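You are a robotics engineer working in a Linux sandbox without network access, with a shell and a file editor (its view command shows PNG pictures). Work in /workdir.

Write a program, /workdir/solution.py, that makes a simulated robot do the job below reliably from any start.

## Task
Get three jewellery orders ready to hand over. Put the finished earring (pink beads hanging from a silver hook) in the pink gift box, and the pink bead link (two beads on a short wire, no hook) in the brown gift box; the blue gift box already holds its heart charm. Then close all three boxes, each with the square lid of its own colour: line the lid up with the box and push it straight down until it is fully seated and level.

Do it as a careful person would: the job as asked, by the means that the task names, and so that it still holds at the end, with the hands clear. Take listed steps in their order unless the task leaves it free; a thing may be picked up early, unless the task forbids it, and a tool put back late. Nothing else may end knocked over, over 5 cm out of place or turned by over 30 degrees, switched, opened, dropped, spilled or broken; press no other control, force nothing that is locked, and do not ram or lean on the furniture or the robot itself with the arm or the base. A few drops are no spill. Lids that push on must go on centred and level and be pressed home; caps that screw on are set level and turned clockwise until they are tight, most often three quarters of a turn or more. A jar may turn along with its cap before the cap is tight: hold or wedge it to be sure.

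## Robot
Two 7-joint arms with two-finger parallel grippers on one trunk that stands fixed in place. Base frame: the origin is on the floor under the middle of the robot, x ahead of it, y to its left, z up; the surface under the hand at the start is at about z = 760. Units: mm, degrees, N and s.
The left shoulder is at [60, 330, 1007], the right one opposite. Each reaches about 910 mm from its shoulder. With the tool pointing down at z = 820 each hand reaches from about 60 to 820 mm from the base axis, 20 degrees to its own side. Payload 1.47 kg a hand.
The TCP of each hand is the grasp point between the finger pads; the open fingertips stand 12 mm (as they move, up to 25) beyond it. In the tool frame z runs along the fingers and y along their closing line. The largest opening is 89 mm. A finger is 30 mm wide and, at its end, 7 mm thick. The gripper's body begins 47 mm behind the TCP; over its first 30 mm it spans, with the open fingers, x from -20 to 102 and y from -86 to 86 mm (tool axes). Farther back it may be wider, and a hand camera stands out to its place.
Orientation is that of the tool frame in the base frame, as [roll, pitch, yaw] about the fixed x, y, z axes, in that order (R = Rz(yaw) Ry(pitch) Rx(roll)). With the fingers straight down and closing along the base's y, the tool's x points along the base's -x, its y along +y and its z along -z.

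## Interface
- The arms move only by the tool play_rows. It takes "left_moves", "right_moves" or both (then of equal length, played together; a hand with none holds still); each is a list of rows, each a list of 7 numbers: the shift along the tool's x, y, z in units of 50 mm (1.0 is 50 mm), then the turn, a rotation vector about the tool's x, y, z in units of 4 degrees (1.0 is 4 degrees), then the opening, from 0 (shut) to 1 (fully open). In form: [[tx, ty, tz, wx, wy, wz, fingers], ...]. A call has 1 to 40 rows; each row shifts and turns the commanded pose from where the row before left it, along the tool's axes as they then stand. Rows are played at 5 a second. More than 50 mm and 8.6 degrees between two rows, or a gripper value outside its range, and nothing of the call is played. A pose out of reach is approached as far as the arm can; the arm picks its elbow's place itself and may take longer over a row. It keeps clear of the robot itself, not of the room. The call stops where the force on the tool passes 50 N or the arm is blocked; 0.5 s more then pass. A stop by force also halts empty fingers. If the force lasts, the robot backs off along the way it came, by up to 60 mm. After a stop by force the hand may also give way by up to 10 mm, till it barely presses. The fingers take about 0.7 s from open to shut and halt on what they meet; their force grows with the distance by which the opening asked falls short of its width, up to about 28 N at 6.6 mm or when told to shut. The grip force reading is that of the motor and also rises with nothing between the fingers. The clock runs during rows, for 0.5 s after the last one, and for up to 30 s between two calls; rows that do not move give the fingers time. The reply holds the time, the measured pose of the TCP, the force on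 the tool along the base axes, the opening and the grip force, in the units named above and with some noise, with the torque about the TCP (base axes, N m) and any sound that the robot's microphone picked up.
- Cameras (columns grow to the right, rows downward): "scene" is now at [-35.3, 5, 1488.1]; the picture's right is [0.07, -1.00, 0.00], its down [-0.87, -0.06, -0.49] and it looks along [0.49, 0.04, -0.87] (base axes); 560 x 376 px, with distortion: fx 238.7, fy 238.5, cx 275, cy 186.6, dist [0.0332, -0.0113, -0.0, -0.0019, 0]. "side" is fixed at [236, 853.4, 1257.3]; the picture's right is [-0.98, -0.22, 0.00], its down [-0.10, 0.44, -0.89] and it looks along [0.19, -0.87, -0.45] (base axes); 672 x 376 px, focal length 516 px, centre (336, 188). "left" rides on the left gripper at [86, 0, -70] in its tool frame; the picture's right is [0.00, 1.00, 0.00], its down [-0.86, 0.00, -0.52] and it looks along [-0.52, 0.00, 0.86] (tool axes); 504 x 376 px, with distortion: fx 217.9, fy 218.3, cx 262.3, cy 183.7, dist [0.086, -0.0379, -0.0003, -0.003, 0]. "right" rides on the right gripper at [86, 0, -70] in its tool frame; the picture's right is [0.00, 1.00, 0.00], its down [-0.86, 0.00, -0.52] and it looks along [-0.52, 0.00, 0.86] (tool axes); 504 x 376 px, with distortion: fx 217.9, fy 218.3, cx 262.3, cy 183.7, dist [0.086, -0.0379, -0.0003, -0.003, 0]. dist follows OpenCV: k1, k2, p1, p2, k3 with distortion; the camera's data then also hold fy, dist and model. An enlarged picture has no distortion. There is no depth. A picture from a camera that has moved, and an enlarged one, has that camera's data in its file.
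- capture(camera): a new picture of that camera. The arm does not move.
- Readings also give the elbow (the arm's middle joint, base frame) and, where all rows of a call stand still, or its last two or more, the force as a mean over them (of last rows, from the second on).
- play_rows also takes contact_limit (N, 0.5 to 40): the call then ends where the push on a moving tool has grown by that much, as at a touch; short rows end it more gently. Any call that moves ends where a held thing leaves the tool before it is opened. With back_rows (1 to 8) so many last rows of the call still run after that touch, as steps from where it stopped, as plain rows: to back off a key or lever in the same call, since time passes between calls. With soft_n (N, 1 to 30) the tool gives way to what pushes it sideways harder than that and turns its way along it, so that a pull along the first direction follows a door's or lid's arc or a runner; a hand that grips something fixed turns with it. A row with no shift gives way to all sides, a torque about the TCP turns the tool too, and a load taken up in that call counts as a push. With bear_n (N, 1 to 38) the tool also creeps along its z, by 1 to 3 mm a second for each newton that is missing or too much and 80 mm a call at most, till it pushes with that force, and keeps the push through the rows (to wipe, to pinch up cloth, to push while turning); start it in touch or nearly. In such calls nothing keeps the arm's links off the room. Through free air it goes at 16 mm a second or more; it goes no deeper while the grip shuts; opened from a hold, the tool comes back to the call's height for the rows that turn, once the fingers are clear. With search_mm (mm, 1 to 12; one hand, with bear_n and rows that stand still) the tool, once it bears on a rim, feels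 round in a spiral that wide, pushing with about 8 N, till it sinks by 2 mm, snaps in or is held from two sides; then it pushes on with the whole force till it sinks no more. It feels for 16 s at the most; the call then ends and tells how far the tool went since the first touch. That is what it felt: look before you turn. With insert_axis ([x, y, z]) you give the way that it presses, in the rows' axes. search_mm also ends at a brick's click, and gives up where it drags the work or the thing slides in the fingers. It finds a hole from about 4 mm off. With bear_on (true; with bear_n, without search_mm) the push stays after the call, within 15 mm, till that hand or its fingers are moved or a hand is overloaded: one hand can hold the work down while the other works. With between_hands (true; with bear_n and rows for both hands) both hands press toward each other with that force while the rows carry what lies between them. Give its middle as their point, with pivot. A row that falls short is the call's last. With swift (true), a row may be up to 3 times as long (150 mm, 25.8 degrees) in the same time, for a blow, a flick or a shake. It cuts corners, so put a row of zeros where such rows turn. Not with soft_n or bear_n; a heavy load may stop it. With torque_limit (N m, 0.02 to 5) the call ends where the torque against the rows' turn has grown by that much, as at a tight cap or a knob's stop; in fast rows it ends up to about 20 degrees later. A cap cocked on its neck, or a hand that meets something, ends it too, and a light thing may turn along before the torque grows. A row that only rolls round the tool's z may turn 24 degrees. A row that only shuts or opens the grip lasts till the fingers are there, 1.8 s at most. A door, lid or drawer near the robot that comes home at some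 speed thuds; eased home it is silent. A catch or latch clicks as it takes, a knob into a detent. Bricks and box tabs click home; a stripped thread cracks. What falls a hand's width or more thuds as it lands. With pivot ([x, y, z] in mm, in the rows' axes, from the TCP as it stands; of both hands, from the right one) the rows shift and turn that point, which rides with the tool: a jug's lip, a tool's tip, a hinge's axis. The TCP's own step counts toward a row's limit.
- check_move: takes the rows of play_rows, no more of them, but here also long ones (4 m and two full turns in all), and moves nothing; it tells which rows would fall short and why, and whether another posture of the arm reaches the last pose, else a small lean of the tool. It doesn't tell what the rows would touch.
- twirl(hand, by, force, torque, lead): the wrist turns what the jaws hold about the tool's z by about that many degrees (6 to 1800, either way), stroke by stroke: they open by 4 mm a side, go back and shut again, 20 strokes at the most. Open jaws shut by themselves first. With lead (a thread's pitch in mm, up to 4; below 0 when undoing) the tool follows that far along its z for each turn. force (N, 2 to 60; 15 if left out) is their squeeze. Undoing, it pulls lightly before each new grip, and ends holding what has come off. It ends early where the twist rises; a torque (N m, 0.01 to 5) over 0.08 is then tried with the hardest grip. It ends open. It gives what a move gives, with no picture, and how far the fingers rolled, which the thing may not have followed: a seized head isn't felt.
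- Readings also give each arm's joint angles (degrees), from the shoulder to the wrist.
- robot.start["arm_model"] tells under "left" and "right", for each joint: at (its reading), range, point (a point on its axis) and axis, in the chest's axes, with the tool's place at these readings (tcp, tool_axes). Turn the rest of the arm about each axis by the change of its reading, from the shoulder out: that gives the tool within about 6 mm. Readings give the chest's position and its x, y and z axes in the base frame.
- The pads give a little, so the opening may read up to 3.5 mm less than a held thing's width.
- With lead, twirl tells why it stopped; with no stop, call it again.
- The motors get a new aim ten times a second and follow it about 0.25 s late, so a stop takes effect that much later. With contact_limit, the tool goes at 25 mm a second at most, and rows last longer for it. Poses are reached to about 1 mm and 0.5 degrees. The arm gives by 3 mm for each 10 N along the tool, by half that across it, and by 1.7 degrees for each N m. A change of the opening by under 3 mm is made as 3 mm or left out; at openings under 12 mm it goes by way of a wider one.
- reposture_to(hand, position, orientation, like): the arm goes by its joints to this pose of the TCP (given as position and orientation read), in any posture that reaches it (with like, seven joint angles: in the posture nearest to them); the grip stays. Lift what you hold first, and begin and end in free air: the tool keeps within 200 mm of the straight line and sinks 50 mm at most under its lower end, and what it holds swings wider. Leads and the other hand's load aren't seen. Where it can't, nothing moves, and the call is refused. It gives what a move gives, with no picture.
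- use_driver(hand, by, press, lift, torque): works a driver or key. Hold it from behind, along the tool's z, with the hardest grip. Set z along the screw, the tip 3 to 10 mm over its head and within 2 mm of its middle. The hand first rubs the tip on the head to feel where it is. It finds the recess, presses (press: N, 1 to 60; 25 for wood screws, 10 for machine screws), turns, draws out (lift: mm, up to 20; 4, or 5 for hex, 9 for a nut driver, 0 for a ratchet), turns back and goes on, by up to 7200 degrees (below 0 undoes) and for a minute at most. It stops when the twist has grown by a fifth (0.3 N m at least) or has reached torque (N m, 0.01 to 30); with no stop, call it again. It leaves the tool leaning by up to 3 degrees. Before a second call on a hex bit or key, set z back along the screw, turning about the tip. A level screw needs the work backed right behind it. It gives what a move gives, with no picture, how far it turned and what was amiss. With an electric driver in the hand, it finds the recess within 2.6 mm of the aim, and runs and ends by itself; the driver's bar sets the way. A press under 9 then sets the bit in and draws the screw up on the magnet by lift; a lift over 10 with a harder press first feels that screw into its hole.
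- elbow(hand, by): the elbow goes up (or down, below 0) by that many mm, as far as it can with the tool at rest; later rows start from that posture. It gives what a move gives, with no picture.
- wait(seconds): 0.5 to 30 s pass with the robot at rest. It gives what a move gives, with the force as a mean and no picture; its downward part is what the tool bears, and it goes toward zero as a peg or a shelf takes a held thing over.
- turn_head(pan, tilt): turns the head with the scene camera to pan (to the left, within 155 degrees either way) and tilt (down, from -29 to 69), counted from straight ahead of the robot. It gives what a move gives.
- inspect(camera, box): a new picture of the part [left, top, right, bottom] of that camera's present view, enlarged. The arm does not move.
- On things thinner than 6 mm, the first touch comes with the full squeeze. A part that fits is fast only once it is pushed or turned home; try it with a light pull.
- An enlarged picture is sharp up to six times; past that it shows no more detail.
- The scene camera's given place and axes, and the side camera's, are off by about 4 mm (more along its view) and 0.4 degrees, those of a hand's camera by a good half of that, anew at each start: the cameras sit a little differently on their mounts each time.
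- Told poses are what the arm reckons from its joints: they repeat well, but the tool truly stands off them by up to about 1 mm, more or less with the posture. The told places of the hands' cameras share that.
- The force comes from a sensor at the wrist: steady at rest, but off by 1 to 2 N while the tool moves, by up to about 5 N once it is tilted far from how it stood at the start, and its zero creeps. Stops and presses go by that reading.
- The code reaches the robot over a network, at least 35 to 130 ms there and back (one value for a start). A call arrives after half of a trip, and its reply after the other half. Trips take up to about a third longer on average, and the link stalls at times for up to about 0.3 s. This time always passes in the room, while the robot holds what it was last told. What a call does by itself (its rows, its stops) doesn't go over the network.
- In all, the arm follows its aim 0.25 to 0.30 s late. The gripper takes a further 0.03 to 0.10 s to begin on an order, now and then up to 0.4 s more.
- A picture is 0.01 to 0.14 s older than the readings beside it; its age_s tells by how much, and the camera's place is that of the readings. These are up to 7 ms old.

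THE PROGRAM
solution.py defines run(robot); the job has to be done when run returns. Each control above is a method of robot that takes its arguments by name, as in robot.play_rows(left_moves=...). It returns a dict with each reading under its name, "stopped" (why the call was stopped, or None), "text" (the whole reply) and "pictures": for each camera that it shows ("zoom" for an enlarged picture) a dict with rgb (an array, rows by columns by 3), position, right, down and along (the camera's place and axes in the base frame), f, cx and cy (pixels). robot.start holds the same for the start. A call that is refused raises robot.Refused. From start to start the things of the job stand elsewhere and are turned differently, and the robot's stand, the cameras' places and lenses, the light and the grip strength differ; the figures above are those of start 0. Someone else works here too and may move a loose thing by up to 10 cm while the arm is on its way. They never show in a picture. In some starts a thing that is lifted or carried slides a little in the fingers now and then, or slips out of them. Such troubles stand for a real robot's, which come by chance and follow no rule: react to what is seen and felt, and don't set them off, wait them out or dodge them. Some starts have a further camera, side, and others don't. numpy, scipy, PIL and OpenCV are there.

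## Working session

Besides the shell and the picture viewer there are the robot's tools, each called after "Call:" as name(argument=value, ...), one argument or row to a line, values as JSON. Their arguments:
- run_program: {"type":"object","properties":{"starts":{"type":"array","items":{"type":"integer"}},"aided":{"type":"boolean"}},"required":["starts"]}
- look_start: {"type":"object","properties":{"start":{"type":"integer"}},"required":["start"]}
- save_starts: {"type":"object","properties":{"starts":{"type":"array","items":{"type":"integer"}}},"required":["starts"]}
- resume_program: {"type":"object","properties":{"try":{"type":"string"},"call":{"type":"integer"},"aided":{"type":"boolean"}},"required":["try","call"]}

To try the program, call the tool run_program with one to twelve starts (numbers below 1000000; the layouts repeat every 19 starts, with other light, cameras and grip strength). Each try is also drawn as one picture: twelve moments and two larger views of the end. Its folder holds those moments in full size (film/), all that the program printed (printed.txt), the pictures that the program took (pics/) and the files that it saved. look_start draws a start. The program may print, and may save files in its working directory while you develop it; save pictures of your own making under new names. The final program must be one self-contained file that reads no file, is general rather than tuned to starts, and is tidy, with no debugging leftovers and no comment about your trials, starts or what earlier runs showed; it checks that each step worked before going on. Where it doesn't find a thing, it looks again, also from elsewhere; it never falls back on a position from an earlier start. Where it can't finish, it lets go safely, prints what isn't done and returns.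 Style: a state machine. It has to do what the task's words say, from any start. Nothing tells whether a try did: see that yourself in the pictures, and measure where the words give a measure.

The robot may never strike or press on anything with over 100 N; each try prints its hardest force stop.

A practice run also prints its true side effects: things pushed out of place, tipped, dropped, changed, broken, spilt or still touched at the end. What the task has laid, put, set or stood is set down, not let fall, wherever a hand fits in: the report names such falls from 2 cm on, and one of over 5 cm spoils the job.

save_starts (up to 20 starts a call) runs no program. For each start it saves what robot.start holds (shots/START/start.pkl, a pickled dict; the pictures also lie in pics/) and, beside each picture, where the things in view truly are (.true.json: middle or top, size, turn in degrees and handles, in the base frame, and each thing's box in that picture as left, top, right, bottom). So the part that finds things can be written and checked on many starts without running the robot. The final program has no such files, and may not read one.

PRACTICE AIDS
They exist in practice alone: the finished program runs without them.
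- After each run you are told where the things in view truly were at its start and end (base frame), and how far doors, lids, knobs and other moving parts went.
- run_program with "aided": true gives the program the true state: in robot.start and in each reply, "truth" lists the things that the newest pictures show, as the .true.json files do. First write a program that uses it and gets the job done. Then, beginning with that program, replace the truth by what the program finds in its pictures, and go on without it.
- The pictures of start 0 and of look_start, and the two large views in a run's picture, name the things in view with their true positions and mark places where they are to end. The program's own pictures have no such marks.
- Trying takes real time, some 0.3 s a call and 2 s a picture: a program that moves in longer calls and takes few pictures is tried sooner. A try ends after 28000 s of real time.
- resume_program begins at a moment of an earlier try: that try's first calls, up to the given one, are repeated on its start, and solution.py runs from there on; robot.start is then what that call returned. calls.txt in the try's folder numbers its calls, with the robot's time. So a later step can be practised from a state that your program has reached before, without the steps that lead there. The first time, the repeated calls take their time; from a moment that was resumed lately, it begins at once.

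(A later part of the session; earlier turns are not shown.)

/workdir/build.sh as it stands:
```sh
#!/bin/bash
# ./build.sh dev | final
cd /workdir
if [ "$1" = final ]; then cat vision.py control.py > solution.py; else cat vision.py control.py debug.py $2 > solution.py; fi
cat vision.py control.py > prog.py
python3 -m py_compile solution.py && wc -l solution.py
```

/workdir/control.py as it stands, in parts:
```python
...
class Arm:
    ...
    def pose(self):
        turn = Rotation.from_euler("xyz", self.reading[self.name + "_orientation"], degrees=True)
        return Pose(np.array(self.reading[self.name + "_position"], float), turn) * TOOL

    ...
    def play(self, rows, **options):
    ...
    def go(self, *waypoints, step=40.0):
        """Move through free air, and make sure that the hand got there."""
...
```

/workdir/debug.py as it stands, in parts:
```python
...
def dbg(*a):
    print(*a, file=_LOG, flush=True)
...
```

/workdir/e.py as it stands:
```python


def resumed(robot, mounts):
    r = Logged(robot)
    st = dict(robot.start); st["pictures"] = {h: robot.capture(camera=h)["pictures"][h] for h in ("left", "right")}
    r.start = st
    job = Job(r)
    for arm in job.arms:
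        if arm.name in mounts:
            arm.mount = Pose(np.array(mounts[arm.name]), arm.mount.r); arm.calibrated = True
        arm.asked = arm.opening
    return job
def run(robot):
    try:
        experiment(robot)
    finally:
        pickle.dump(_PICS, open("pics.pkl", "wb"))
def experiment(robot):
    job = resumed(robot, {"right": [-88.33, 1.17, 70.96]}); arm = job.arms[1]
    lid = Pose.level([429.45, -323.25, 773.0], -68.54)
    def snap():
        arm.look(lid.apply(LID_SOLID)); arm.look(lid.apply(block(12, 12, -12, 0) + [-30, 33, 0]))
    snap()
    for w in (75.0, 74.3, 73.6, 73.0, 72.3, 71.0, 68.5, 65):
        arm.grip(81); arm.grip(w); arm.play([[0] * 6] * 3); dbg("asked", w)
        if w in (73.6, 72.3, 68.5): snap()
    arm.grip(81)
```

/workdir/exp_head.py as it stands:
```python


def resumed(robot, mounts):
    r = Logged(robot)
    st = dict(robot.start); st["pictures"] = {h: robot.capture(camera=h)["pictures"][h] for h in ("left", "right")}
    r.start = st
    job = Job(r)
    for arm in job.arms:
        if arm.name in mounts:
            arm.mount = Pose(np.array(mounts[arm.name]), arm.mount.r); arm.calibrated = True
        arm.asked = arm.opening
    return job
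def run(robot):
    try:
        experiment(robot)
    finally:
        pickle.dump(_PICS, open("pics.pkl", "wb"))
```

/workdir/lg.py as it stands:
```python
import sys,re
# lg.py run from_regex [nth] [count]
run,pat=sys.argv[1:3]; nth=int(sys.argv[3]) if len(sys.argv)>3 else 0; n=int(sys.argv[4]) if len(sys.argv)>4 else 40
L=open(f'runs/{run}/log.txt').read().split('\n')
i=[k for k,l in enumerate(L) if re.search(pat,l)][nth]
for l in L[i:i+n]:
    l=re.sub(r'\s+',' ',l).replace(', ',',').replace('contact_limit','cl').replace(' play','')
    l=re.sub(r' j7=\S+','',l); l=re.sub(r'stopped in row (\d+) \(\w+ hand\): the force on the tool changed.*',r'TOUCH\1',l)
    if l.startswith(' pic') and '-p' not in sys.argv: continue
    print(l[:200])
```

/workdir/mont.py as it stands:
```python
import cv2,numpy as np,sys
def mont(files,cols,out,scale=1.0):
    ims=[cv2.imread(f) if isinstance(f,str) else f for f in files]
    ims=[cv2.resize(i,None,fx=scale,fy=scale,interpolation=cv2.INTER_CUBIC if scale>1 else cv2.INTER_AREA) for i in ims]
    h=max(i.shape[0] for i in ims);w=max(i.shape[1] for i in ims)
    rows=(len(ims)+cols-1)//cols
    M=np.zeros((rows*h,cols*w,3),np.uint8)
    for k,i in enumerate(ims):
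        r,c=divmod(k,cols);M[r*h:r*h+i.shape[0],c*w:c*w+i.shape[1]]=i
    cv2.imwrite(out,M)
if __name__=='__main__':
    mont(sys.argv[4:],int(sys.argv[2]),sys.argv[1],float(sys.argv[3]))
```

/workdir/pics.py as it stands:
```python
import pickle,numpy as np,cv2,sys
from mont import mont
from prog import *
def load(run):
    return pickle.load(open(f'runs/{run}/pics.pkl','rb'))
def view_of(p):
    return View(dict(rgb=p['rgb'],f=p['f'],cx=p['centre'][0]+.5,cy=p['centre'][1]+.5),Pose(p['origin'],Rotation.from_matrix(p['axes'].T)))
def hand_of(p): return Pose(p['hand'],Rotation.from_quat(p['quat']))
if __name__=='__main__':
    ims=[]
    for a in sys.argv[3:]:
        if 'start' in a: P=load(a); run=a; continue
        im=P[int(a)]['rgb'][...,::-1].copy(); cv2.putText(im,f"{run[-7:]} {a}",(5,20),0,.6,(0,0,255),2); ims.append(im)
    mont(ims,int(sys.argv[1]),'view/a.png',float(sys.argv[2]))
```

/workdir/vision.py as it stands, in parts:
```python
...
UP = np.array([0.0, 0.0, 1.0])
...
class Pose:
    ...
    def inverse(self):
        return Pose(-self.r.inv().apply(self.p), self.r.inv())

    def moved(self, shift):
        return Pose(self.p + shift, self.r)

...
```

Call:
run_program(
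  starts=[0,3,4,6,11,17],
)

```text
start 0: the program ran to its end; ended at 148 s after 138 calls; force stops 0; side effects: none; picture: runs/010_start0/film.png
truly, at the start (base frame, mm): gift box middle [344.0, -22.0, 773.0], turned -69.0 degrees; gift box middle [488.0, -68.0, 773.0], turned 152.0 degrees; gift box lid middle [429.0, -323.0, 766.0], turned 111.0 degrees; gift box lid middle [345.0, -160.0, 766.0], turned 160.0 degrees; gift box lid middle [360.0, 162.0, 766.0], turned 70.0 degrees; gift box middle [480.0, 160.0, 773.0], turned -90.0 degrees; heart charm middle [489.0, 160.0, 762.0], turned -90.0 degrees; bead drop middle [529.0, -296.0, 763.0], turned to -60.6 degrees (shut -125.0, open 125.0); sorting dish middle [650.0, -150.0, 772.0], turned -90.0 degrees; round-nose pliers handle middle [582.0, -5.0, 766.0], turned to -0.0 degrees (shut 0.0, open 15.0); round-nose pliers middle [607.0, -2.0, 766.0], turned -90.0 degrees; steel bangle middle [700.0, -235.0, 762.0], turned -90.0 degrees; brass bangle middle [670.0, -320.0, 762.0], turned -90.0 degrees; sponge middle [630.0, -430.0, 776.0]; sorting dish middle [630.0, 430.0, 772.0], turned -90.0 degrees
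truly, at the end (base frame, mm): gift box middle [345.0, -21.0, 773.0], turned -69.0 degrees; bead earring middle [515.0, -305.0, 761.0], turned 114.0 degrees; gift box middle [489.0, -67.0, 773.0], turned 152.0 degrees; gift box lid middle [489.0, -67.0, 781.0], turned 152.0 degrees; gift box lid middle [345.0, -22.0, 781.0], turned -159.0 degrees; gift box lid middle [481.0, 159.0, 781.0], turned 0.0 degrees; gift box middle [480.0, 159.0, 773.0], turned -90.0 degrees; kitchen scale tare button middle [574.0, 665.0, 779.0], slid to -0.0 (shut 0.0, open 2.0); bead drop middle [529.0, -296.0, 763.0], turned to -60.6 degrees (shut -125.0, open 125.0); sponge middle [630.0, -430.0, 776.0]; sorting dish middle [630.0, 430.0, 772.0], turned -90.0 degrees; water jug middle [680.0, -575.0, 832.0], turned -70.0 degrees
truly, parts that move: bead drop turns from -125 (shut) to 125 (open) degrees: -60.6 at the start, -60.6 to -60.6 on the way, -60.6 at the end; round-nose pliers handle turns from 0 (shut) to 15 (open) degrees: -0 at the start, -0 to -0 on the way, -0 at the end; kitchen scale tare button slides from 0 (shut) to 2 (open) mm: -0 at the start, -0 to -0 on the way, -0 at the end; cleaner time key slides from 0 (shut) to 2 (open) mm: -0 at the start, -0 to -0 on the way, -0 at the end; flat-nose pliers handle turns from 0 (shut) to 24 (open) degrees: -0 at the start, -0 to -0 on the way, -0 at the end
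Both pieces are packed and all three boxes are closed.

start 3: the program ran to its end; ended at 159 s after 135 calls; force stops 0; side effects: none; picture: runs/010_start3/film.png
truly, at the start (base frame, mm): gift box middle [449.0, -136.0, 773.0], turned 149.0 degrees; gift box middle [475.0, 103.0, 773.0], turned -79.0 degrees; gift box lid middle [583.0, -110.0, 766.0], turned 144.0 degrees; gift box lid middle [448.0, -347.0, 766.0], turned -82.0 degrees; gift box lid middle [601.0, 492.0, 766.0], turned -147.0 degrees; gift box middle [580.0, 160.0, 773.0], turned -90.0 degrees; heart charm middle [589.0, 160.0, 762.0], turned -90.0 degrees
truly, at the end (base frame, mm): gift box middle [451.0, -135.0, 773.0], turned 149.0 degrees; bead earring middle [526.0, -240.0, 761.0], turned 7.0 degrees; gift box middle [476.0, 104.0, 773.0], turned -79.0 degrees; gift box lid middle [476.0, 104.0, 781.0], turned -169.0 degrees; gift box lid middle [451.0, -135.0, 781.0], turned 59.0 degrees; gift box lid middle [580.0, 159.0, 781.0], turned -180.0 degrees; gift box middle [581.0, 159.0, 773.0], turned -90.0 degrees; bead drop middle [531.0, -256.0, 763.0], turned to -60.6 degrees (shut -125.0, open 125.0)
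truly, parts that move: bead drop turns from -125 (shut) to 125 (open) degrees: -60.6 at the start, -60.6 to -60.6 on the way, -60.6 at the end; round-nose pliers handle turns from 0 (shut) to 15 (open) degrees: -0 at the start, -0 to -0 on the way, -0 at the end; flat-nose pliers handle turns from 0 (shut) to 24 (open) degrees: -0 at the start, -0 to -0 on the way, -0 at the end; top drawer unit drawer slides from 0 (shut) to 455 (open) mm: 0 at the start, 0 to 0 on the way, 0 at the end; kitchen scale tare button slides from 0 (shut) to 2 (open) mm: -0 at the start, -0 to -0 on the way, -0 at the end
Both pieces are packed and all three boxes are closed.

start 4: the program ran to its end; ended at 163 s after 138 calls; force stops 0; side effects: none; picture: runs/010_start4/film.png
truly, at the start (base frame, mm): bead link middle [523.0, 31.0, 763.0], turned -62.0 degrees; gift box middle [469.0, -85.0, 773.0], turned 144.0 degrees; gift box middle [564.0, -234.0, 773.0], turned -78.0 degrees; gift box lid middle [565.0, -336.0, 766.0], turned -6.0 degrees; gift box lid middle [572.0, -111.0, 766.0], turned -82.0 degrees; gift box lid middle [601.0, 485.0, 766.0], turned 33.0 degrees; gift box middle [530.0, 110.0, 773.0], turned -90.0 degrees; heart charm middle [539.0, 110.0, 762.0], turned -90.0 degrees; round-nose pliers handle middle [632.0, -55.0, 766.0], turned to -0.0 degrees (shut 0.0, open 15.0); round-nose pliers middle [657.0, -52.0, 766.0], turned -90.0 degrees; sorting dish middle [700.0, -200.0, 772.0], turned -90.0 degrees; sorting dish middle [680.0, 380.0, 772.0], turned -90.0 degrees; flat-nose pliers handle middle [834.0, 25.0, 764.0], turned to -0.0 degrees (shut 0.0, open 24.0)
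truly, at the end (base frame, mm): bead link middle [523.0, 31.0, 763.0], turned -62.0 degrees; gift box middle [469.0, -85.0, 773.0], turned 144.0 degrees; gift box middle [564.0, -234.0, 773.0], turned -78.0 degrees; gift box lid middle [564.0, -234.0, 781.0], turned 12.0 degrees; gift box lid middle [469.0, -84.0, 781.0], turned 54.0 degrees; gift box lid middle [530.0, 109.0, 781.0], turned 180.0 degrees; gift box middle [530.0, 109.0, 773.0], turned -90.0 degrees; bead drop middle [438.0, -340.0, 763.0], turned to -60.6 degrees (shut -125.0, open 125.0)
truly, parts that move: round-nose pliers handle turns from 0 (shut) to 15 (open) degrees: -0 at the start, -0 to -0 on the way, -0 at the end; flat-nose pliers handle turns from 0 (shut) to 24 (open) degrees: -0 at the start, -0 to -0 on the way, -0 at the end; kitchen scale tare button slides from 0 (shut) to 2 (open) mm: -0 at the start, -0 to -0 on the way, -0 at the end; bead drop turns from -125 (shut) to 125 (open) degrees: -60.6 at the start, -60.6 to -60.6 on the way, -60.6 at the end; cleaner time key slides from 0 (shut) to 2 (open) mm: -0 at the start, -0 to -0 on the way, -0 at the end; top drawer unit drawer slides from 0 (shut) to 455 (open) mm: 0 at the start, 0 to 0 on the way, 0 at the end
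Both pieces are packed and all three boxes are closed.

start 6: the program ran to its end; ended at 176 s after 153 calls; force stops 0; side effects: none; picture: runs/010_start6/film.png
truly, at the start (base frame, mm): gift box middle [374.0, 157.0, 773.0], turned 135.0 degrees; gift box middle [676.0, 6.0, 773.0], turned -82.0 degrees; gift box lid middle [512.0, -77.0, 766.0], turned -122.0 degrees; gift box lid middle [341.0, -187.0, 766.0], turned 71.0 degrees; gift box lid middle [510.0, 314.0, 766.0], turned -26.0 degrees; gift box middle [480.0, 110.0, 773.0], turned -90.0 degrees; heart charm middle [489.0, 110.0, 762.0], turned -90.0 degrees; round-nose pliers handle middle [582.0, -55.0, 766.0], turned to -0.0 degrees (shut 0.0, open 15.0); round-nose pliers middle [607.0, -52.0, 766.0], turned -90.0 degrees; sorting dish middle [650.0, -200.0, 772.0], turned -90.0 degrees; bead drop middle [468.0, -404.0, 763.0], turned to -60.6 degrees (shut -125.0, open 125.0); steel bangle middle [700.0, -285.0, 762.0], turned -90.0 degrees; brass bangle middle [670.0, -370.0, 762.0], turned -90.0 degrees; sorting dish middle [630.0, 380.0, 772.0], turned -90.0 degrees; sponge middle [630.0, -480.0, 776.0]
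truly, at the end (base frame, mm): gift box middle [374.0, 156.0, 773.0], turned 135.0 degrees; gift box middle [675.0, 6.0, 773.0], turned -82.0 degrees; gift box lid middle [675.0, 6.0, 781.0], turned 98.0 degrees; gift box lid middle [373.0, 157.0, 787.0], turned 45.0 degrees; gift box lid middle [480.0, 110.0, 781.0], turned -90.0 degrees; gift box middle [480.0, 110.0, 773.0], turned -90.0 degrees; bead drop middle [468.0, -404.0, 763.0], turned to -60.6 degrees (shut -125.0, open 125.0); kitchen scale tare button middle [574.0, 615.0, 779.0], slid to -0.0 (shut 0.0, open 2.0); sponge middle [630.0, -480.0, 776.0]
truly, parts that move: round-nose pliers handle turns from 0 (shut) to 15 (open) degrees: -0 at the start, -0 to -0 on the way, -0 at the end; bead drop turns from -125 (shut) to 125 (open) degrees: -60.6 at the start, -60.6 to -60.6 on the way, -60.6 at the end; kitchen scale tare button slides from 0 (shut) to 2 (open) mm: -0 at the start, -0 to -0 on the way, -0 at the end; flat-nose pliers handle turns from 0 (shut) to 24 (open) degrees: -0 at the start, -0 to -0 on the way, -0 at the end; hook eye turns from 0 (shut) to 70 (open) degrees: -0 at the start, -0 to -0 on the way, -0 at the end; hook eye turns from 0 (shut) to 70 (open) degrees: -0 at the start, -0 to -0 on the way, -0 at the end; hook eye turns from 0 (shut) to 70 (open) degrees: -0 at the start, -0 to -0 on the way, -0 at the end
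brown: the lid is not seated
Not done: the brown box is not closed.

start 11: the program ran to its end; ended at 173 s after 140 calls; force stops 0; side effects: none; picture: runs/010_start11/film.png
truly, at the start (base frame, mm): gift box middle [356.0, -111.0, 773.0], turned 22.0 degrees; gift box middle [473.0, -60.0, 773.0], turned -84.0 degrees; gift box lid middle [480.0, -372.0, 766.0], turned -113.0 degrees; gift box lid middle [347.0, -237.0, 766.0], turned 131.0 degrees; gift box lid middle [575.0, 484.0, 766.0], turned -17.0 degrees; gift box middle [480.0, 110.0, 773.0], turned -90.0 degrees; kitchen scale tare button middle [574.0, 615.0, 779.0], slid to -0.0 (shut 0.0, open 2.0); kitchen scale middle [660.0, 670.0, 769.0], turned -90.0 degrees; sorting dish middle [710.0, 470.0, 772.0], turned -90.0 degrees; sorting dish middle [630.0, 380.0, 772.0], turned -90.0 degrees; teardrop pendant mould middle [800.0, 580.0, 764.0], turned -90.0 degrees; sorting dish middle [650.0, -200.0, 772.0], turned -90.0 degrees; round-nose pliers handle middle [582.0, -55.0, 766.0], turned to -0.0 degrees (shut 0.0, open 15.0); round-nose pliers middle [607.0, -52.0, 766.0], turned -90.0 degrees
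truly, at the end (base frame, mm): gift box middle [357.0, -110.0, 773.0], turned 22.0 degrees; gift box middle [474.0, -59.0, 773.0], turned -84.0 degrees; gift box lid middle [474.0, -59.0, 781.0], turned 6.0 degrees; gift box lid middle [357.0, -111.0, 781.0], turned -158.0 degrees; gift box lid middle [482.0, 109.0, 781.0], turned -90.0 degrees; gift box middle [482.0, 109.0, 773.0], turned -90.0 degrees; kitchen scale tare button middle [574.0, 615.0, 779.0], slid to -0.0 (shut 0.0, open 2.0); sponge middle [630.0, -480.0, 776.0]
truly, parts that move: kitchen scale tare button slides from 0 (shut) to 2 (open) mm: -0 at the start, -0 to -0 on the way, -0 at the end; round-nose pliers handle turns from 0 (shut) to 15 (open) degrees: -0 at the start, -0 to -0 on the way, -0 at the end; cleaner time key slides from 0 (shut) to 2 (open) mm: -0 at the start, -0 to -0 on the way, -0 at the end; flat-nose pliers handle turns from 0 (shut) to 24 (open) degrees: -0 at the start, -0 to -0 on the way, -0 at the end; bead drop turns from -125 (shut) to 125 (open) degrees: -60.6 at the start, -60.6 to -60.6 on the way, -60.6 at the end; resin lamp key slides from 0 (shut) to 2 (open) mm: -0 at the start, -0 to -0 on the way, -0 at the end
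Both pieces are packed and all three boxes are closed.

start 17: the program ran to its end; ended at 155 s after 134 calls; force stops 0; side effects: none; picture: runs/010_start17/film.png
truly, at the start (base frame, mm): bead link middle [526.0, 210.0, 763.0], turned -75.0 degrees; gift box middle [377.0, -22.0, 773.0], turned -164.0 degrees; gift box middle [386.0, 106.0, 773.0], turned -160.0 degrees; gift box lid middle [511.0, -161.0, 766.0], turned 150.0 degrees; gift box lid middle [369.0, -228.0, 766.0], turned 72.0 degrees; gift box lid middle [408.0, 376.0, 766.0], turned 119.0 degrees; gift box middle [480.0, 110.0, 773.0], turned -90.0 degrees; round-nose pliers handle middle [582.0, -55.0, 766.0], turned to -0.0 degrees (shut 0.0, open 15.0); round-nose pliers middle [607.0, -52.0, 766.0], turned -90.0 degrees; sorting dish middle [650.0, -200.0, 772.0], turned -90.0 degrees; heart charm middle [489.0, 110.0, 762.0], turned -90.0 degrees; bead drop middle [530.0, -420.0, 763.0], turned to -60.6 degrees (shut -125.0, open 125.0); steel bangle middle [700.0, -285.0, 762.0], turned -90.0 degrees; brass bangle middle [670.0, -370.0, 762.0], turned -90.0 degrees; sorting dish middle [630.0, 380.0, 772.0], turned -90.0 degrees; sponge middle [630.0, -480.0, 776.0]
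truly, at the end (base frame, mm): gift box middle [378.0, -21.0, 773.0], turned -164.0 degrees; gift box middle [387.0, 106.0, 773.0], turned -160.0 degrees; gift box lid middle [387.0, 106.0, 781.0], turned -160.0 degrees; gift box lid middle [378.0, -22.0, 781.0], turned 106.0 degrees; gift box lid middle [480.0, 110.0, 781.0], turned 90.0 degrees; gift box middle [480.0, 110.0, 773.0], turned -90.0 degrees; kitchen scale tare button middle [574.0, 615.0, 779.0], slid to -0.0 (shut 0.0, open 2.0); sponge middle [630.0, -480.0, 776.0]
truly, parts that move: round-nose pliers handle turns from 0 (shut) to 15 (open) degrees: -0 at the start, -0 to -0 on the way, -0 at the end; bead drop turns from -125 (shut) to 125 (open) degrees: -60.6 at the start, -60.6 to -60.6 on the way, -60.6 at the end; kitchen scale tare button slides from 0 (shut) to 2 (open) mm: -0 at the start, -0 to -0 on the way, -0 at the end; flat-nose pliers handle turns from 0 (shut) to 24 (open) degrees: -0 at the start, -0 to -0 on the way, -0 at the end
Both pieces are packed and all three boxes are closed.
```

```bash
cd /workdir && for s in 0 3 4 6 11 17; do echo "-- $s"; grep -h "PROF" runs/010_start$s/log.txt | sed 's/PROF //'; done | cut -c1-430; grep -c "held thing" runs/010_start*/log.txt; grep -h "!!" runs/010_start*/log.txt
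```

```text
-- 0
pink w 74.5 74.8 hand (0.09 0.00 -9.16 | 0.39 -0.28 -0.38) 11.5:0.1(-0.1,0.1) 10.4:0.0(-0.2,0.0) 9.2:0.2(-0.1,0.1) 8.1:0.2(-0.1,0.2) 7.1:0.0(-0.0,0.2) 6.0:0.1(-0.0,-0.0) 4.9:0.1(-0.1,0.0) 4.2:0.1(0.0,-0.1) 2.7:0.1(0.1,-0.0) 1.4:0.0(0.2,-0.1) 0.7:0.3(0.2,-0.0) lid/box (0.15 -0.01 2.26 | -0.27 -0.01 -0.13) 0.99
brown w 73.9 74.5 hand (1.05 0.07 -8.63 | 0.02 -0.05 0.09) 12.6:0.1(0.1,-0.4) 11.3:0.2(0.1,-0.7) 9.5:-0.4(-0.1,-0.5) 8.5:0.4(-0.0,-0.6) 7.3:0.3(0.2,-0.6) 6.6:0.2(-0.0,-0.6) 5.0:0.2(-0.0,-0.9) 4.3:0.3(0.0,-0.5) 3.2:0.2(0.2,-0.8) 1.7:0.2(0.1,-0.5) 0.7:0.3(-0.0,-0.6) lid/box (0.12 -0.64 2.32 | 0.04 0.27 0.13) 0.99
blue w 73.9 74.5 hand (-0.14 0.03 -8.46 | -0.30 0.29 -0.01) 12.9:0.3(0.0,0.1) 10.6:0.2(-0.1,-0.0) 9.3:-0.1(-0.3,0.1) 8.5:-0.1(-0.3,0.1) 7.1:0.4(-0.1,0.1) 5.9:0.2(-0.2,0.1) 5.0:-0.1(-0.2,-0.0) 3.9:0.1(-0.4,0.2) 2.6:-0.2(-0.5,0.0) 1.7:0.1(-0.8,-0.2) 0.5:-0.1(-0.7,0.2) lid/box (-0.56 0.14 1.76 | 0.10 -0.44 -0.42) 0.99
-- 3
pink w 74.5 74.9 hand (0.68 -0.05 -8.75 | 0.41 0.36 0.05) 12.2:0.0(-0.3,0.1) 11.1:-0.2(-0.3,-0.1) 9.3:1.2(0.1,0.7) 8.0:1.7(0.2,0.5) 7.3:1.7(0.2,0.6) 5.6:2.0(0.2,0.7) 4.2:2.2(0.1,0.5) 2.7:1.8(0.3,0.6) 2.4:1.7(0.3,0.6) 0.9:1.7(0.1,0.9) lid/box (-1.13 1.17 -1.36 | 2.37 6.10 14.01) 0.39
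brown w 73.8 74.5 hand (0.38 -0.01 -8.52 | -0.42 0.35 -0.25) 11.7:0.0(0.3,0.4) 10.6:0.4(0.1,0.4) 9.9:2.1(0.2,0.5) 7.7:0.2(0.1,0.5) 6.4:0.3(-0.1,0.4) 5.6:0.2(0.3,0.3) 4.5:0.2(0.2,0.1) 3.2:0.1(0.2,0.4) 2.0:-0.1(0.1,0.1) 0.9:0.0(0.1,0.3) lid/box (0.08 0.31 2.81 | -0.69 -0.02 -0.34) 0.89
blue w 73.8 74.5 hand (-0.58 -0.07 -8.17 | 0.51 0.74 -0.02) 11.8:-0.1(0.0,-0.0) 10.5:-0.1(0.1,-0.1) 9.4:0.5(-0.3,-0.1) 8.2:0.3(-0.0,0.2) 7.1:0.2(-0.0,0.1) 6.1:0.4(0.2,0.1) 3.9:0.0(0.1,0.3) 3.1:0.3(0.0,0.1) 1.8:0.2(0.1,0.2) 0.8:0.2(-0.0,0.3) lid/box (0.22 0.33 1.93 | 0.19 -0.24 0.08) 0.99
-- 4
pink w 74.0 74.4 hand (-0.80 0.06 -8.76 | 0.09 0.24 -0.12) 11.8:0.1(0.3,0.1) 10.8:0.0(0.2,0.0) 9.8:-0.2(0.2,-0.1) 8.7:-0.1(-0.0,-0.1) 6.8:0.0(0.5,-0.0) 5.6:0.0(-0.0,0.1) 4.6:-0.1(0.2,0.1) 3.4:-0.2(-0.1,0.0) 2.3:-0.2(0.2,0.1) 1.4:-0.2(0.1,0.1) 0.2:0.0(-0.0,0.2) lid/box (0.15 0.13 1.59 | 0.24 0.21 -0.14) 0.98
brown w 74.0 74.4 hand (0.39 0.08 -8.59 | -0.34 0.16 -0.02) 10.6:-2.3(-0.6,0.3) 9.8:-2.0(-0.4,0.2) 8.5:-2.0(-0.2,0.1) 7.6:-2.0(-0.7,0.1) 6.4:-1.9(-0.6,-0.0) 5.1:-1.9(-0.4,0.2) 4.5:-1.3(-0.4,0.3) 4.1:-0.3(-0.3,0.4) 2.3:0.1(-0.3,0.8) 1.7:1.7(-0.4,1.0) 0.9:2.0(-0.5,0.6) lid/box (-0.56 0.50 1.41 | 0.02 0.33 0.01) 0.99
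blue w 74.0 74.4 hand (-0.50 -0.10 -7.76 | -0.00 0.25 0.06) 11.9:-0.2(0.5,-0.1) 10.9:0.0(0.3,-0.0) 9.9:0.0(0.4,-0.0) 8.9:0.1(0.3,-1.3) 7.0:-0.1(0.5,-0.3) 5.8:0.0(0.0,-1.3) 4.7:0.1(0.1,-1.1) 3.2:0.1(0.3,-1.0) 2.5:0.0(0.4,-1.1) 1.4:-0.1(0.3,-0.9) 0.4:0.1(0.3,-1.0) lid/box (0.30 -0.98 1.78 | 0.23 0.15 -0.06) 1.0
-- 6
pink w 74.1 74.4 hand (-0.68 0.07 -8.64 | -0.39 -0.41 -0.11) 11.9:0.1(0.0,0.8) 10.8:0.3(0.0,0.8) 10.5:1.2(0.2,0.7) 8.0:0.0(-0.2,0.6) 7.3:-0.3(-0.5,-0.0) 6.0:-0.2(-0.3,-0.1) 4.6:0.1(-0.4,0.0) 3.5:0.0(-0.4,0.1) 2.2:0.2(0.3,-0.2) 1.2:0.2(0.5,-0.1) 0.1:0.1(0.6,-0.1) lid/box (0.49 -0.13 2.35 | -0.65 0.19 0.46) 0.98
brown w 74.1 74.4 hand (-0.08 0.02 -8.16 | -0.19 0.27 0.21) 12.2:0.0(-0.6,0.5) 11.3:0.0(-0.5,0.1) 10.2:-0.1(-0.5,0.1) 9.9:1.2(-0.5,0.3) 7.9:1.1(-0.6,0.2) 6.9:1.1(-0.4,0.2) 5.9:1.1(-0.7,0.2) 4.1:0.9(-0.6,0.3) 3.7:1.0(-0.6,0.3) 2.7:2.8(-0.7,0.4) 2.6:3.8(-0.7,0.5) 2.1:4.2(-0.4,0.4) 0.2:4.5(-0.5,0.9) lid/box (-0.12 1.09 1.54 | -1.47 1.00 -0.28) 0.39
blue w 74.1 74.4 hand (-0.13 0.02 -8.41 | 0.24 0.26 -0.05) 12.3:0.1(-0.1,-0.2) 11.1:0.0(0.0,-0.1) 10.3:0.1(0.0,-0.0) 9.0:0.0(-0.2,0.1) 6.8:-0.3(-0.2,-0.0) 5.7:-0.1(-0.1,0.1) 4.6:-0.1(-0.3,-0.0) 3.4:-0.2(-0.3,0.1) 2.4:-0.1(-0.6,0.0) 1.1:0.0(-0.1,0.1) 0.1:0.0(-0.1,0.0) lid/box (-0.23 -0.06 1.75 | -0.14 0.10 0.33) 0.99
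-- 11
pink w 73.9 74.5 hand (-0.14 -0.10 -8.05 | 0.45 0.02 0.14) 11.3:-0.2(-0.3,0.1) 10.4:0.2(-0.4,0.4) 9.7:0.1(-0.6,0.3) 8.6:0.0(-0.4,0.2) 5.9:-0.4(-0.6,0.3) 5.2:0.1(-0.3,0.5) 4.1:-0.1(-0.7,0.6) 3.4:0.1(-0.4,0.2) 2.4:0.3(-0.6,0.3) 1.3:0.5(-0.2,0.4) -0.1:1.8(0.0,0.5) lid/box (-2.22 0.95 1.33 | -1.83 -1.00 0.28) 0.46
brown w 73.9 74.5 hand (-0.42 -0.02 -8.12 | -0.31 -0.19 0.19) 11.8:0.3(0.1,0.1) 10.5:0.4(0.1,-0.1) 9.6:0.2(0.2,-0.1) 8.2:0.1(0.2,-0.2) 7.0:-0.1(0.2,-0.0) 6.0:0.0(-0.1,-0.1) 4.0:-0.2(0.3,0.2) 2.9:0.0(0.1,0.1) 1.7:0.2(0.1,-0.0) 0.9:0.3(0.1,-0.0) lid/box (0.22 -0.11 2.20 | -0.18 -0.10 0.05) 0.99
blue w 73.9 74.5 hand (-0.63 0.08 -8.43 | 0.03 0.93 -0.10) 12.7:0.1(0.8,-0.8) 11.7:0.1(0.7,-0.5) 10.7:0.4(0.6,-0.6) 8.4:0.2(0.3,-0.6) 7.1:0.0(0.7,-0.6) 5.9:0.3(0.5,-0.4) 5.1:0.1(0.6,-0.5) 3.7:0.3(0.3,-0.4) 2.6:0.2(1.0,-0.4) 1.6:0.2(1.3,-0.7) 0.8:0.1(1.2,-0.6) lid/box (1.54 -0.68 2.76 | 1.03 1.03 -0.28) 0.99
-- 17
pink w 73.9 74.4 hand (-0.07 -0.08 -8.18 | -0.11 0.35 -0.23) 12.0:-0.3(0.2,-0.3) 10.7:-0.2(0.3,-0.3) 9.7:-0.1(-0.0,-0.5) 8.4:-0.1(0.1,-0.3) 7.3:-0.2(0.1,-0.6) 6.3:0.1(0.2,-0.4) 5.0:0.2(-0.0,-0.6) 4.0:0.1(0.0,-0.7) 2.9:-0.1(0.1,-0.6) 1.6:0.1(0.3,-0.5) 0.1:1.5(0.3,-0.6) lid/box (0.34 -0.61 1.55 | 0.07 -0.04 -0.10) 0.99
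brown w 73.9 74.4 hand (-1.04 0.01 -8.12 | 0.04 -0.31 -0.08) 11.8:0.2(0.4,0.1) 11.0:0.1(0.4,0.1) 9.9:0.2(0.3,-0.2) 8.7:0.2(0.3,-0.2) 7.6:0.2(0.3,-0.4) 6.5:0.2(0.2,-0.4) 4.6:0.0(0.0,-0.2) 3.6:-0.2(0.0,-0.4) 2.3:0.2(-0.2,-0.3) 1.3:0.4(0.1,-0.3) 0.2:0.5(0.2,-0.6) lid/box (0.07 -0.54 1.81 | -0.15 0.36 0.06) 0.98
blue w 73.9 74.4 hand (1.09 0.05 -8.66 | 0.18 -0.15 0.12) 11.8:0.0(0.0,-0.4) 10.6:0.1(0.1,-0.2) 9.5:0.4(-0.0,-0.2) 8.4:0.2(-0.2,0.2) 7.2:-0.1(-0.1,0.2) 5.1:-0.3(-0.3,0.0) 4.2:0.2(-0.4,0.0) 3.0:-0.1(-0.3,0.1) 2.1:0.0(-0.3,0.2) 0.8:0.0(0.6,0.2) lid/box (0.68 0.06 2.32 | 0.06 -0.12 0.15) 0.95
runs/010_start0/log.txt:0
runs/010_start11/log.txt:0
runs/010_start17/log.txt:0
runs/010_start3/log.txt:0
runs/010_start4/log.txt:0
runs/010_start6/log.txt:0
!! setback the lid is not seated
```

```bash
cd /workdir && python3 lg.py 010_start6 "== align_lid" 1 42 -p| cut -c1-170; for s in 3 6 11; do grep -n "push_lid'" runs/010_start$s/log.txt; done
```

```text
== align_lid ['brown']
 84.8 r n=16 pos=[407.9,134.3,819.0] rpy=[0.1,0.0,-45.6] F=[0.3,0.2,-0.3] T=[-0.03,0.02,0.0] op=74.1/4.6 
 pic 10 ['look','sight_box','_sight_box']
 sight_box 50 (373.22 156.85 785.73 | 0.00 0.00 44.91)
 85.8 r n=1 pos=[401.4,128.1,821.6] rpy=[0.1,-0.1,-45.0] F=[0.4,0.2,-0.9] T=[-0.03,0.05,0.0] op=74.1/4.4 
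 pic 11 ['look','sight_box','_sight_box']
 sight_box 50 (372.96 157.10 786.28 | 0.00 0.00 44.94)
 fit_lid (401.34 128.18 813.44 | -0.29 0.37 -44.79) share 0.99 len 216
 fit_box (372.96 157.10 786.28 | 0.00 0.00 -45.06) share 1.00 len 153
 gap 14 target (372.95 157.03 820.44 | 0.19 -0.27 -45.27) now off (40.58 -0.15 0.97 | -0.29 0.37 0.26)
 87.2 r n=3 pos=[373.1,156.5,820.1] rpy=[-0.3,0.3,-45.2] F=[0.4,0.2,-0.1] T=[-0.03,0.05,-0.01] op=74.1/4.6 
 gap 2.5 target (372.95 157.03 808.94 | 0.19 -0.27 -45.27) now off (0.53 -0.23 11.16 | 0.11 -0.03 0.07)
 89.0 r n=6 pos=[372.2,157.4,808.8] rpy=[-0.2,0.3,-45.6] F=[0.1,-0.1,0.1] T=[0.02,0.0,0.0] op=74.1/4.7 
 90.8 r n=6 pos=[373.9,157.6,808.6] rpy=[-0.1,0.3,-45.1] F=[-0.2,0.0,-0.2] T=[0.0,-0.03,0.0] op=74.1/4.6 
 92.6 r n=6 pos=[372.5,156.7,808.9] rpy=[-0.1,0.3,-45.1] F=[0.3,0.0,-0.4] T=[0.0,0.04,0.01] op=74.1/4.8 
 94.4 r n=6 pos=[373.3,156.9,809.2] rpy=[-0.2,0.3,-45.6] F=[0.0,0.1,-0.1] T=[-0.01,0.0,0.0] op=74.1/4.3 
 96.0 r n=5 pos=[372.8,157.4,808.1] rpy=[-0.1,0.3,-45.1] F=[-0.1,0.1,-0.3] T=[-0.01,-0.01,-0.01] op=74.1/4.3 
 97.8 r n=6 pos=[372.7,157.7,809.4] rpy=[-0.2,0.3,-45.1] F=[-0.2,0.2,-0.1] T=[-0.02,-0.04,-0.01] op=74.1/4.9 
 box (372.96 157.10 786.28 | 0.00 0.00 -45.06) in_hand (-0.08 0.02 -8.16 | -0.19 0.27 0.21)
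== push_lid brown
 gap -10.7 target (372.95 157.03 795.74 | 0.19 -0.27 -45.27) now off (-0.59 0.34 13.66 | 0.01 -0.03 0.17)
 98.6 r n=1 pos=[372.8,157.8,807.9] rpy=[-0.2,0.3,-45.2] F=[-0.2,0.0,-0.1] T=[-0.01,-0.04,-0.01] op=74.1/4.8 
 99.4 r n=1 pos=[372.6,157.5,807.0] rpy=[-0.2,0.3,-45.2] F=[0.2,-0.1,-0.1] T=[0.01,0.03,-0.01] op=74.1/4.9 
 100.2 r n=1 pos=[372.6,157.5,805.9] rpy=[-0.2,0.3,-45.2] F=[0.1,0.3,-0.2] T=[-0.04,0.02,-0.01] op=74.1/4.3 
 101.0 r n=1 pos=[372.7,157.6,805.6] rpy=[-0.2,0.3,-45.2] F=[0.1,0.3,1.1] T=[-0.09,0.0,-0.02] op=74.1/5.1 
 101.8 r n=1 pos=[372.6,157.6,803.6] rpy=[-0.1,0.4,-45.2] F=[0.3,0.3,1.0] T=[-0.07,0.03,-0.01] op=74.1/5.1 
 102.6 r n=1 pos=[372.8,157.5,802.6] rpy=[-0.2,0.4,-45.2] F=[0.3,0.3,1.0] T=[-0.07,0.02,-0.01] op=74.1/5.1 
 103.4 r n=1 pos=[372.6,157.7,801.6] rpy=[-0.2,0.4,-45.2] F=[0.3,0.3,1.0] T=[-0.07,0.02,0.0] op=74.1/5.3 
 104.2 r n=1 pos=[372.7,157.7,799.8] rpy=[-0.2,0.4,-45.2] F=[0.1,0.1,0.8] T=[-0.05,0.0,-0.01] op=74.4/5.9 
 105.0 r n=1 pos=[372.7,157.7,799.4] rpy=[-0.2,0.4,-45.2] F=[0.0,0.0,0.9] T=[-0.06,-0.02,-0.01] op=74.4/6.6 
 105.8 r n=1 pos=[372.7,157.8,798.4] rpy=[-0.2,0.3,-45.2] F=[-0.3,-0.8,2.7] T=[0.01,0.04,0.0] op=74.4/6.7 
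 106.6 r n=1 pos=[372.8,157.9,798.3] rpy=[-0.2,0.3,-45.2] F=[-0.8,-1.2,3.7] T=[0.0,0.07,-0.01] op=74.4/5.8 
 107.3 r n=1 pos=[372.9,157.6,797.8] rpy=[-0.3,0.2,-45.2] F=[-0.9,0.0,4.1] T=[0.01,0.04,-0.03] op=74.4/7.3 
 108.2 r n=1 pos=[373.2,158.0,795.9] rpy=[-0.2,0.2,-45.2] F=[-1.7,-0.7,4.4] T=[-0.06,-0.02,0.0] op=74.4/6.7 
 pic 12 ['look','push_lid','run']
 fit_lid (373.64 157.95 787.82 | -1.47 1.00 -45.34) share 0.39 len 86
PROF brown w 74.1 74.4 hand (-0.08 0.02 -8.16 | -0.19 0.27 0.21) 12.2:0.0(-0.6,0.5) 11.3:0.0(-0.5,0.1) 10.2:-0.1(-0.5,0.1) 9.9:1.2(-0.5,0.3) 7.9:1.1(-0.6,0.2) 6.9:1.1(-0.
 109.9 r n=2 pos=[373.2,158.0,796.0] rpy=[-0.2,0.2,-45.1] F=[-0.4,0.4,-0.4] T=[-0.05,-0.06,0.0] op=79.2/0.1 
 111.3 r n=4 pos=[372.1,157.3,842.9] rpy=[-0.2,0.2,-45.1] F=[0.4,-0.1,-0.5] T=[0.01,0.06,-0.01] op=79.2/0.0 
== press_lid ['brown']
 112.9 r n=2 pos=[372.2,157.3,842.9] rpy=[-0.2,0.2,-45.1] F=[0.4,-0.1,-0.5] T=[0.01,0.06,0.0] op=0.0/22.4 
 113.7 r n=1 pos=[373.3,157.0,826.4] rpy=[0.1,-0.1,-45.1] F=[-0.1,0.3,-0.3] T=[-0.05,-0.02,-0.01] op=0.0/22.9 
49:    pic 5 ['look', 'push_lid', 'run']
109:    pic 11 ['look', 'push_lid', 'run']
173:    pic 18 ['look', 'push_lid', 'run']
54:    pic 5 ['look', 'push_lid', 'run']
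122:    pic 12 ['look', 'push_lid', 'run']
189:    pic 19 ['look', 'push_lid', 'run']
54:    pic 5 ['look', 'push_lid', 'run']
112:    pic 11 ['look', 'push_lid', 'run']
178:    pic 18 ['look', 'push_lid', 'run']
```

```bash
cd /workdir && python3 pics.py 3 0.7 010_start3 4 5 010_start6 11 12 010_start11 4 5
```

```text
(no output)
```

View /workdir/view/a.png

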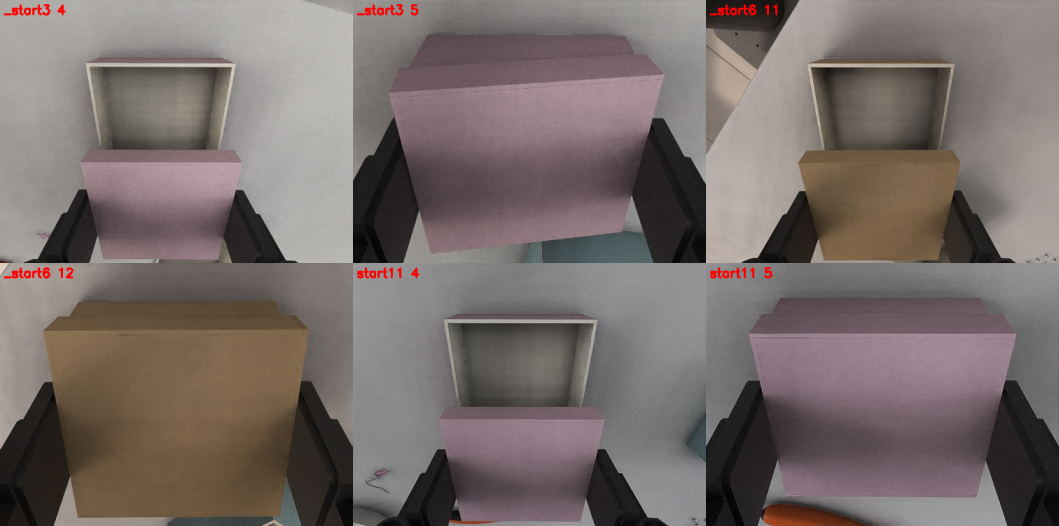

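```bash
cd /workdir && python3 lg.py 010_start4 "== align_lid" 1 32 -p| cut -c1-150
```

```text
== align_lid ['brown']
 71.4 r n=20 pos=[502.9,-108.3,820.2] rpy=[-0.3,0.1,-35.0] F=[0.2,0.1,0.1] T=[-0.01,0.03,0.0] op=74.0/3.9 
 pic 9 ['look','sight_box','_sight_box']
 sight_box 50 (469.81 -85.29 786.22 | 0.00 0.00 54.33)
 72.4 r n=1 pos=[503.4,-109.6,819.9] rpy=[0.1,-0.4,-35.7] F=[0.0,0.1,0.2] T=[-0.01,0.0,0.01] op=74.0/3.3 
 pic 10 ['look','sight_box','_sight_box']
 sight_box 50 (470.08 -85.44 786.19 | 0.00 0.00 54.28)
 fit_lid (503.70 -109.74 811.31 | -0.44 0.56 -35.72) share 1.00 len 219
 fit_box (470.08 -85.45 786.18 | 0.00 0.00 -35.73) share 1.00 len 153
 gap 14 target (469.66 -85.31 820.77 | 0.34 -0.16 -35.71) now off (41.57 -0.04 -0.98 | -0.44 0.56 0.01)
 73.8 r n=3 pos=[469.1,-84.2,821.2] rpy=[-0.4,0.5,-35.7] F=[0.3,-0.1,-0.1] T=[0.01,0.04,0.01] op=74.0/3.6 
 gap 2.5 target (469.66 -85.31 809.27 | 0.34 -0.16 -35.71) now off (-1.08 0.65 11.93 | 0.06 -0.34 0.01)
 75.5 r n=6 pos=[469.5,-85.5,808.8] rpy=[-0.1,0.0,-35.8] F=[0.3,0.1,0.1] T=[-0.02,0.04,0.0] op=74.0/3.9 
 77.4 r n=6 pos=[469.5,-85.5,808.8] rpy=[-0.3,0.3,-35.8] F=[0.1,-0.1,0.4] T=[0.0,0.0,0.0] op=74.0/3.8 
 79.2 r n=6 pos=[469.6,-85.6,809.5] rpy=[-0.4,0.4,-35.8] F=[0.2,-0.2,0.1] T=[0.02,0.0,0.01] op=74.0/3.6 
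 80.9 r n=5 pos=[470.0,-84.8,809.3] rpy=[-0.5,-0.3,-35.8] F=[0.2,0.0,0.0] T=[-0.01,0.04,0.01] op=74.0/3.5 
 82.7 r n=6 pos=[469.9,-85.6,809.8] rpy=[-0.4,0.4,-35.2] F=[0.0,0.5,1.6] T=[-0.1,0.01,0.01] op=74.0/4.5 
 84.3 r n=5 pos=[470.0,-84.3,809.6] rpy=[0.1,0.0,-35.7] F=[0.8,-0.2,2.1] T=[-0.09,0.08,0.01] op=74.0/4.4 
 box (470.08 -85.45 786.18 | 0.00 0.00 -35.73) in_hand (0.39 0.08 -8.59 | -0.34 0.16 -0.02)
== push_lid brown
 gap -10.7 target (469.66 -85.31 796.07 | 0.34 -0.16 -35.71) now off (-0.28 1.10 13.53 | -0.44 0.16 0.01)
 85.1 r n=1 pos=[469.3,-84.7,806.7] rpy=[0.0,0.0,-35.7] F=[0.2,0.1,-0.2] T=[0.0,0.03,0.0] op=74.0/3.5 
 85.9 r n=1 pos=[469.4,-85.0,805.9] rpy=[0.0,0.0,-35.7] F=[0.1,0.0,0.1] T=[0.0,0.01,0.0] op=74.0/3.5 
 86.7 r n=1 pos=[469.5,-85.1,804.6] rpy=[0.0,0.0,-35.7] F=[0.1,0.0,0.1] T=[0.0,0.02,0.01] op=74.0/4.2 
 87.5 r n=1 pos=[469.1,-84.8,803.7] rpy=[0.0,0.0,-35.7] F=[0.2,0.1,0.1] T=[-0.01,0.02,0.01] op=74.0/3.6 
 88.3 r n=1 pos=[469.1,-85.0,802.5] rpy=[0.0,0.0,-35.7] F=[0.2,0.2,0.2] T=[-0.04,0.03,0.01] op=74.0/4.0 
 89.1 r n=1 pos=[469.4,-84.9,801.2] rpy=[0.0,0.0,-35.7] F=[0.3,0.1,0.2] T=[-0.03,0.04,0.01] op=74.0/3.6 
 89.9 r n=1 pos=[469.5,-84.9,800.6] rpy=[-0.1,0.0,-35.8] F=[0.3,0.0,0.8] T=[-0.02,0.02,0.0] op=74.0/4.1 
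 90.7 r n=1 pos=[469.6,-84.8,800.2] rpy=[-0.2,0.0,-35.7] F=[0.2,-0.1,1.8] T=[0.05,0.0,0.0] op=74.0/3.8 
 91.5 r n=1 pos=[469.9,-84.5,798.4] rpy=[-0.2,0.0,-35.8] F=[0.2,-0.1,2.2] T=[0.04,-0.03,0.01] op=74.4/5.2 
 92.3 r n=1 pos=[469.9,-84.3,797.8] rpy=[-0.1,0.0,-35.7] F=[0.2,-0.4,3.8] T=[-0.03,0.03,0.01] op=74.4/5.1 
 93.1 r n=1 pos=[469.6,-84.5,797.0] rpy=[0.0,0.0,-35.7] F=[-0.1,-0.4,4.1] T=[-0.05,0.04,0.01] op=74.4/5.1 
```

```bash
cd /workdir && cat > exp3.py <<'E'
def experiment(robot):
    job = resumed(robot, {"right": [-88.33, 1.17, 70.96]}); arm = job.arms[1]
    arm.asked = 85
    arm.go(arm.pose.moved(60 * UP))
    arm.play([[0, 0, 10 / 50, 0, 0, 0]])
    base = arm.pose
    def seq(name, row, n):
        out = []
        for k in range(n):
            arm.play([row])
            e = base.inverse() * arm.pose
            out.append("%5.2f %5.2f %6.2f | %5.2f %5.2f %5.2f " % (*e.p, *e.r.as_rotvec(degrees=True)) + str(arm.reading["right_joint angles"]))
        dbg("SEQ " + name + "\nSEQ " + "\nSEQ ".join(out))
    seq("still", [0, 0, 0, 0, 0, 0], 2)
    seq("+x .2", [-0.2 / 50, 0, 0, 0, 0, 0], 5)
    seq("-x .2", [0.2 / 50, 0, 0, 0, 0, 0], 5)
    seq("+y .2", [0, 0.2 / 50, 0, 0, 0, 0], 5)
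    seq("-y .2", [0, -0.2 / 50, 0, 0, 0, 0], 5)
    seq("+yaw .1", [0, 0, 0, 0, 0, -0.1 / 4], 4)
    seq("-yaw .1", [0, 0, 0, 0, 0, 0.1 / 4], 4)
    seq("down 1", [0, 0, 1 / 50, 0, 0, 0], 5)
    seq("down 1 +y .3", [0, 0.3 / 50, 1 / 50, 0, 0, 0], 4)
    seq("down 1 -y .3", [0, -0.3 / 50, 1 / 50, 0, 0, 0], 4)
    seq("still", [0, 0, 0, 0, 0, 0], 3)
E
cat exp_head.py exp3.py > e.py; ./build.sh dev e.py
```

```text
1284 solution.py
```

Call:
resume_program(
  try="runs/008_start0",
  call=86,
)

```text
start 0: the program ran to its end; ended at 137 s after 50 calls; force stops 0; side effects: none; picture: runs/011_start0/film.png
truly, at the start (base frame, mm): gift box middle [344.0, -22.0, 773.0], turned -69.0 degrees; gift box middle [488.0, -68.0, 773.0], turned 152.0 degrees; gift box lid middle [429.0, -323.0, 766.0], turned 111.0 degrees; gift box lid middle [345.0, -160.0, 766.0], turned 160.0 degrees; gift box lid middle [360.0, 162.0, 766.0], turned 70.0 degrees; gift box middle [480.0, 160.0, 773.0], turned -90.0 degrees; heart charm middle [489.0, 160.0, 762.0], turned -90.0 degrees; bead drop middle [529.0, -296.0, 763.0], turned to -60.6 degrees (shut -125.0, open 125.0); sorting dish middle [650.0, -150.0, 772.0], turned -90.0 degrees; round-nose pliers handle middle [582.0, -5.0, 766.0], turned to -0.0 degrees (shut 0.0, open 15.0); round-nose pliers middle [607.0, -2.0, 766.0], turned -90.0 degrees; steel bangle middle [700.0, -235.0, 762.0], turned -90.0 degrees; brass bangle middle [670.0, -320.0, 762.0], turned -90.0 degrees; sponge middle [630.0, -430.0, 776.0]; sorting dish middle [630.0, 430.0, 772.0], turned -90.0 degrees
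truly, at the end (base frame, mm): gift box middle [344.0, -22.0, 773.0], turned -69.0 degrees; gift box middle [488.0, -68.0, 773.0], turned 152.0 degrees; gift box lid middle [429.0, -323.0, 766.0], turned 111.0 degrees; gift box lid middle [345.0, -160.0, 766.0], turned 160.0 degrees; gift box lid middle [360.0, 162.0, 766.0], turned 70.0 degrees; gift box middle [480.0, 160.0, 773.0], turned -90.0 degrees; sponge middle [630.0, -430.0, 776.0]; brass bangle middle [670.0, -320.0, 762.0], turned -90.0 degrees; sorting dish middle [650.0, -150.0, 772.0], turned -90.0 degrees; steel bangle middle [700.0, -235.0, 762.0], turned -90.0 degrees; water jug middle [680.0, -575.0, 832.0], turned -70.0 degrees; round-nose pliers handle middle [582.0, -5.0, 766.0], turned to -0.0 degrees (shut 0.0, open 15.0); round-nose pliers middle [607.0, -2.0, 766.0], turned -90.0 degrees; kitchen scale tare button middle [574.0, 665.0, 779.0], slid to -0.0 (shut 0.0, open 2.0); sorting dish middle [630.0, 430.0, 772.0], turned -90.0 degrees
truly, parts that move: bead drop turns from -125 (shut) to 125 (open) degrees: -60.6 at the start, -60.6 to -60.6 on the way, -60.6 at the end; round-nose pliers handle turns from 0 (shut) to 15 (open) degrees: -0 at the start, -0 to -0 on the way, -0 at the end; kitchen scale tare button slides from 0 (shut) to 2 (open) mm: -0 at the start, -0 to -0 on the way, -0 at the end
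```

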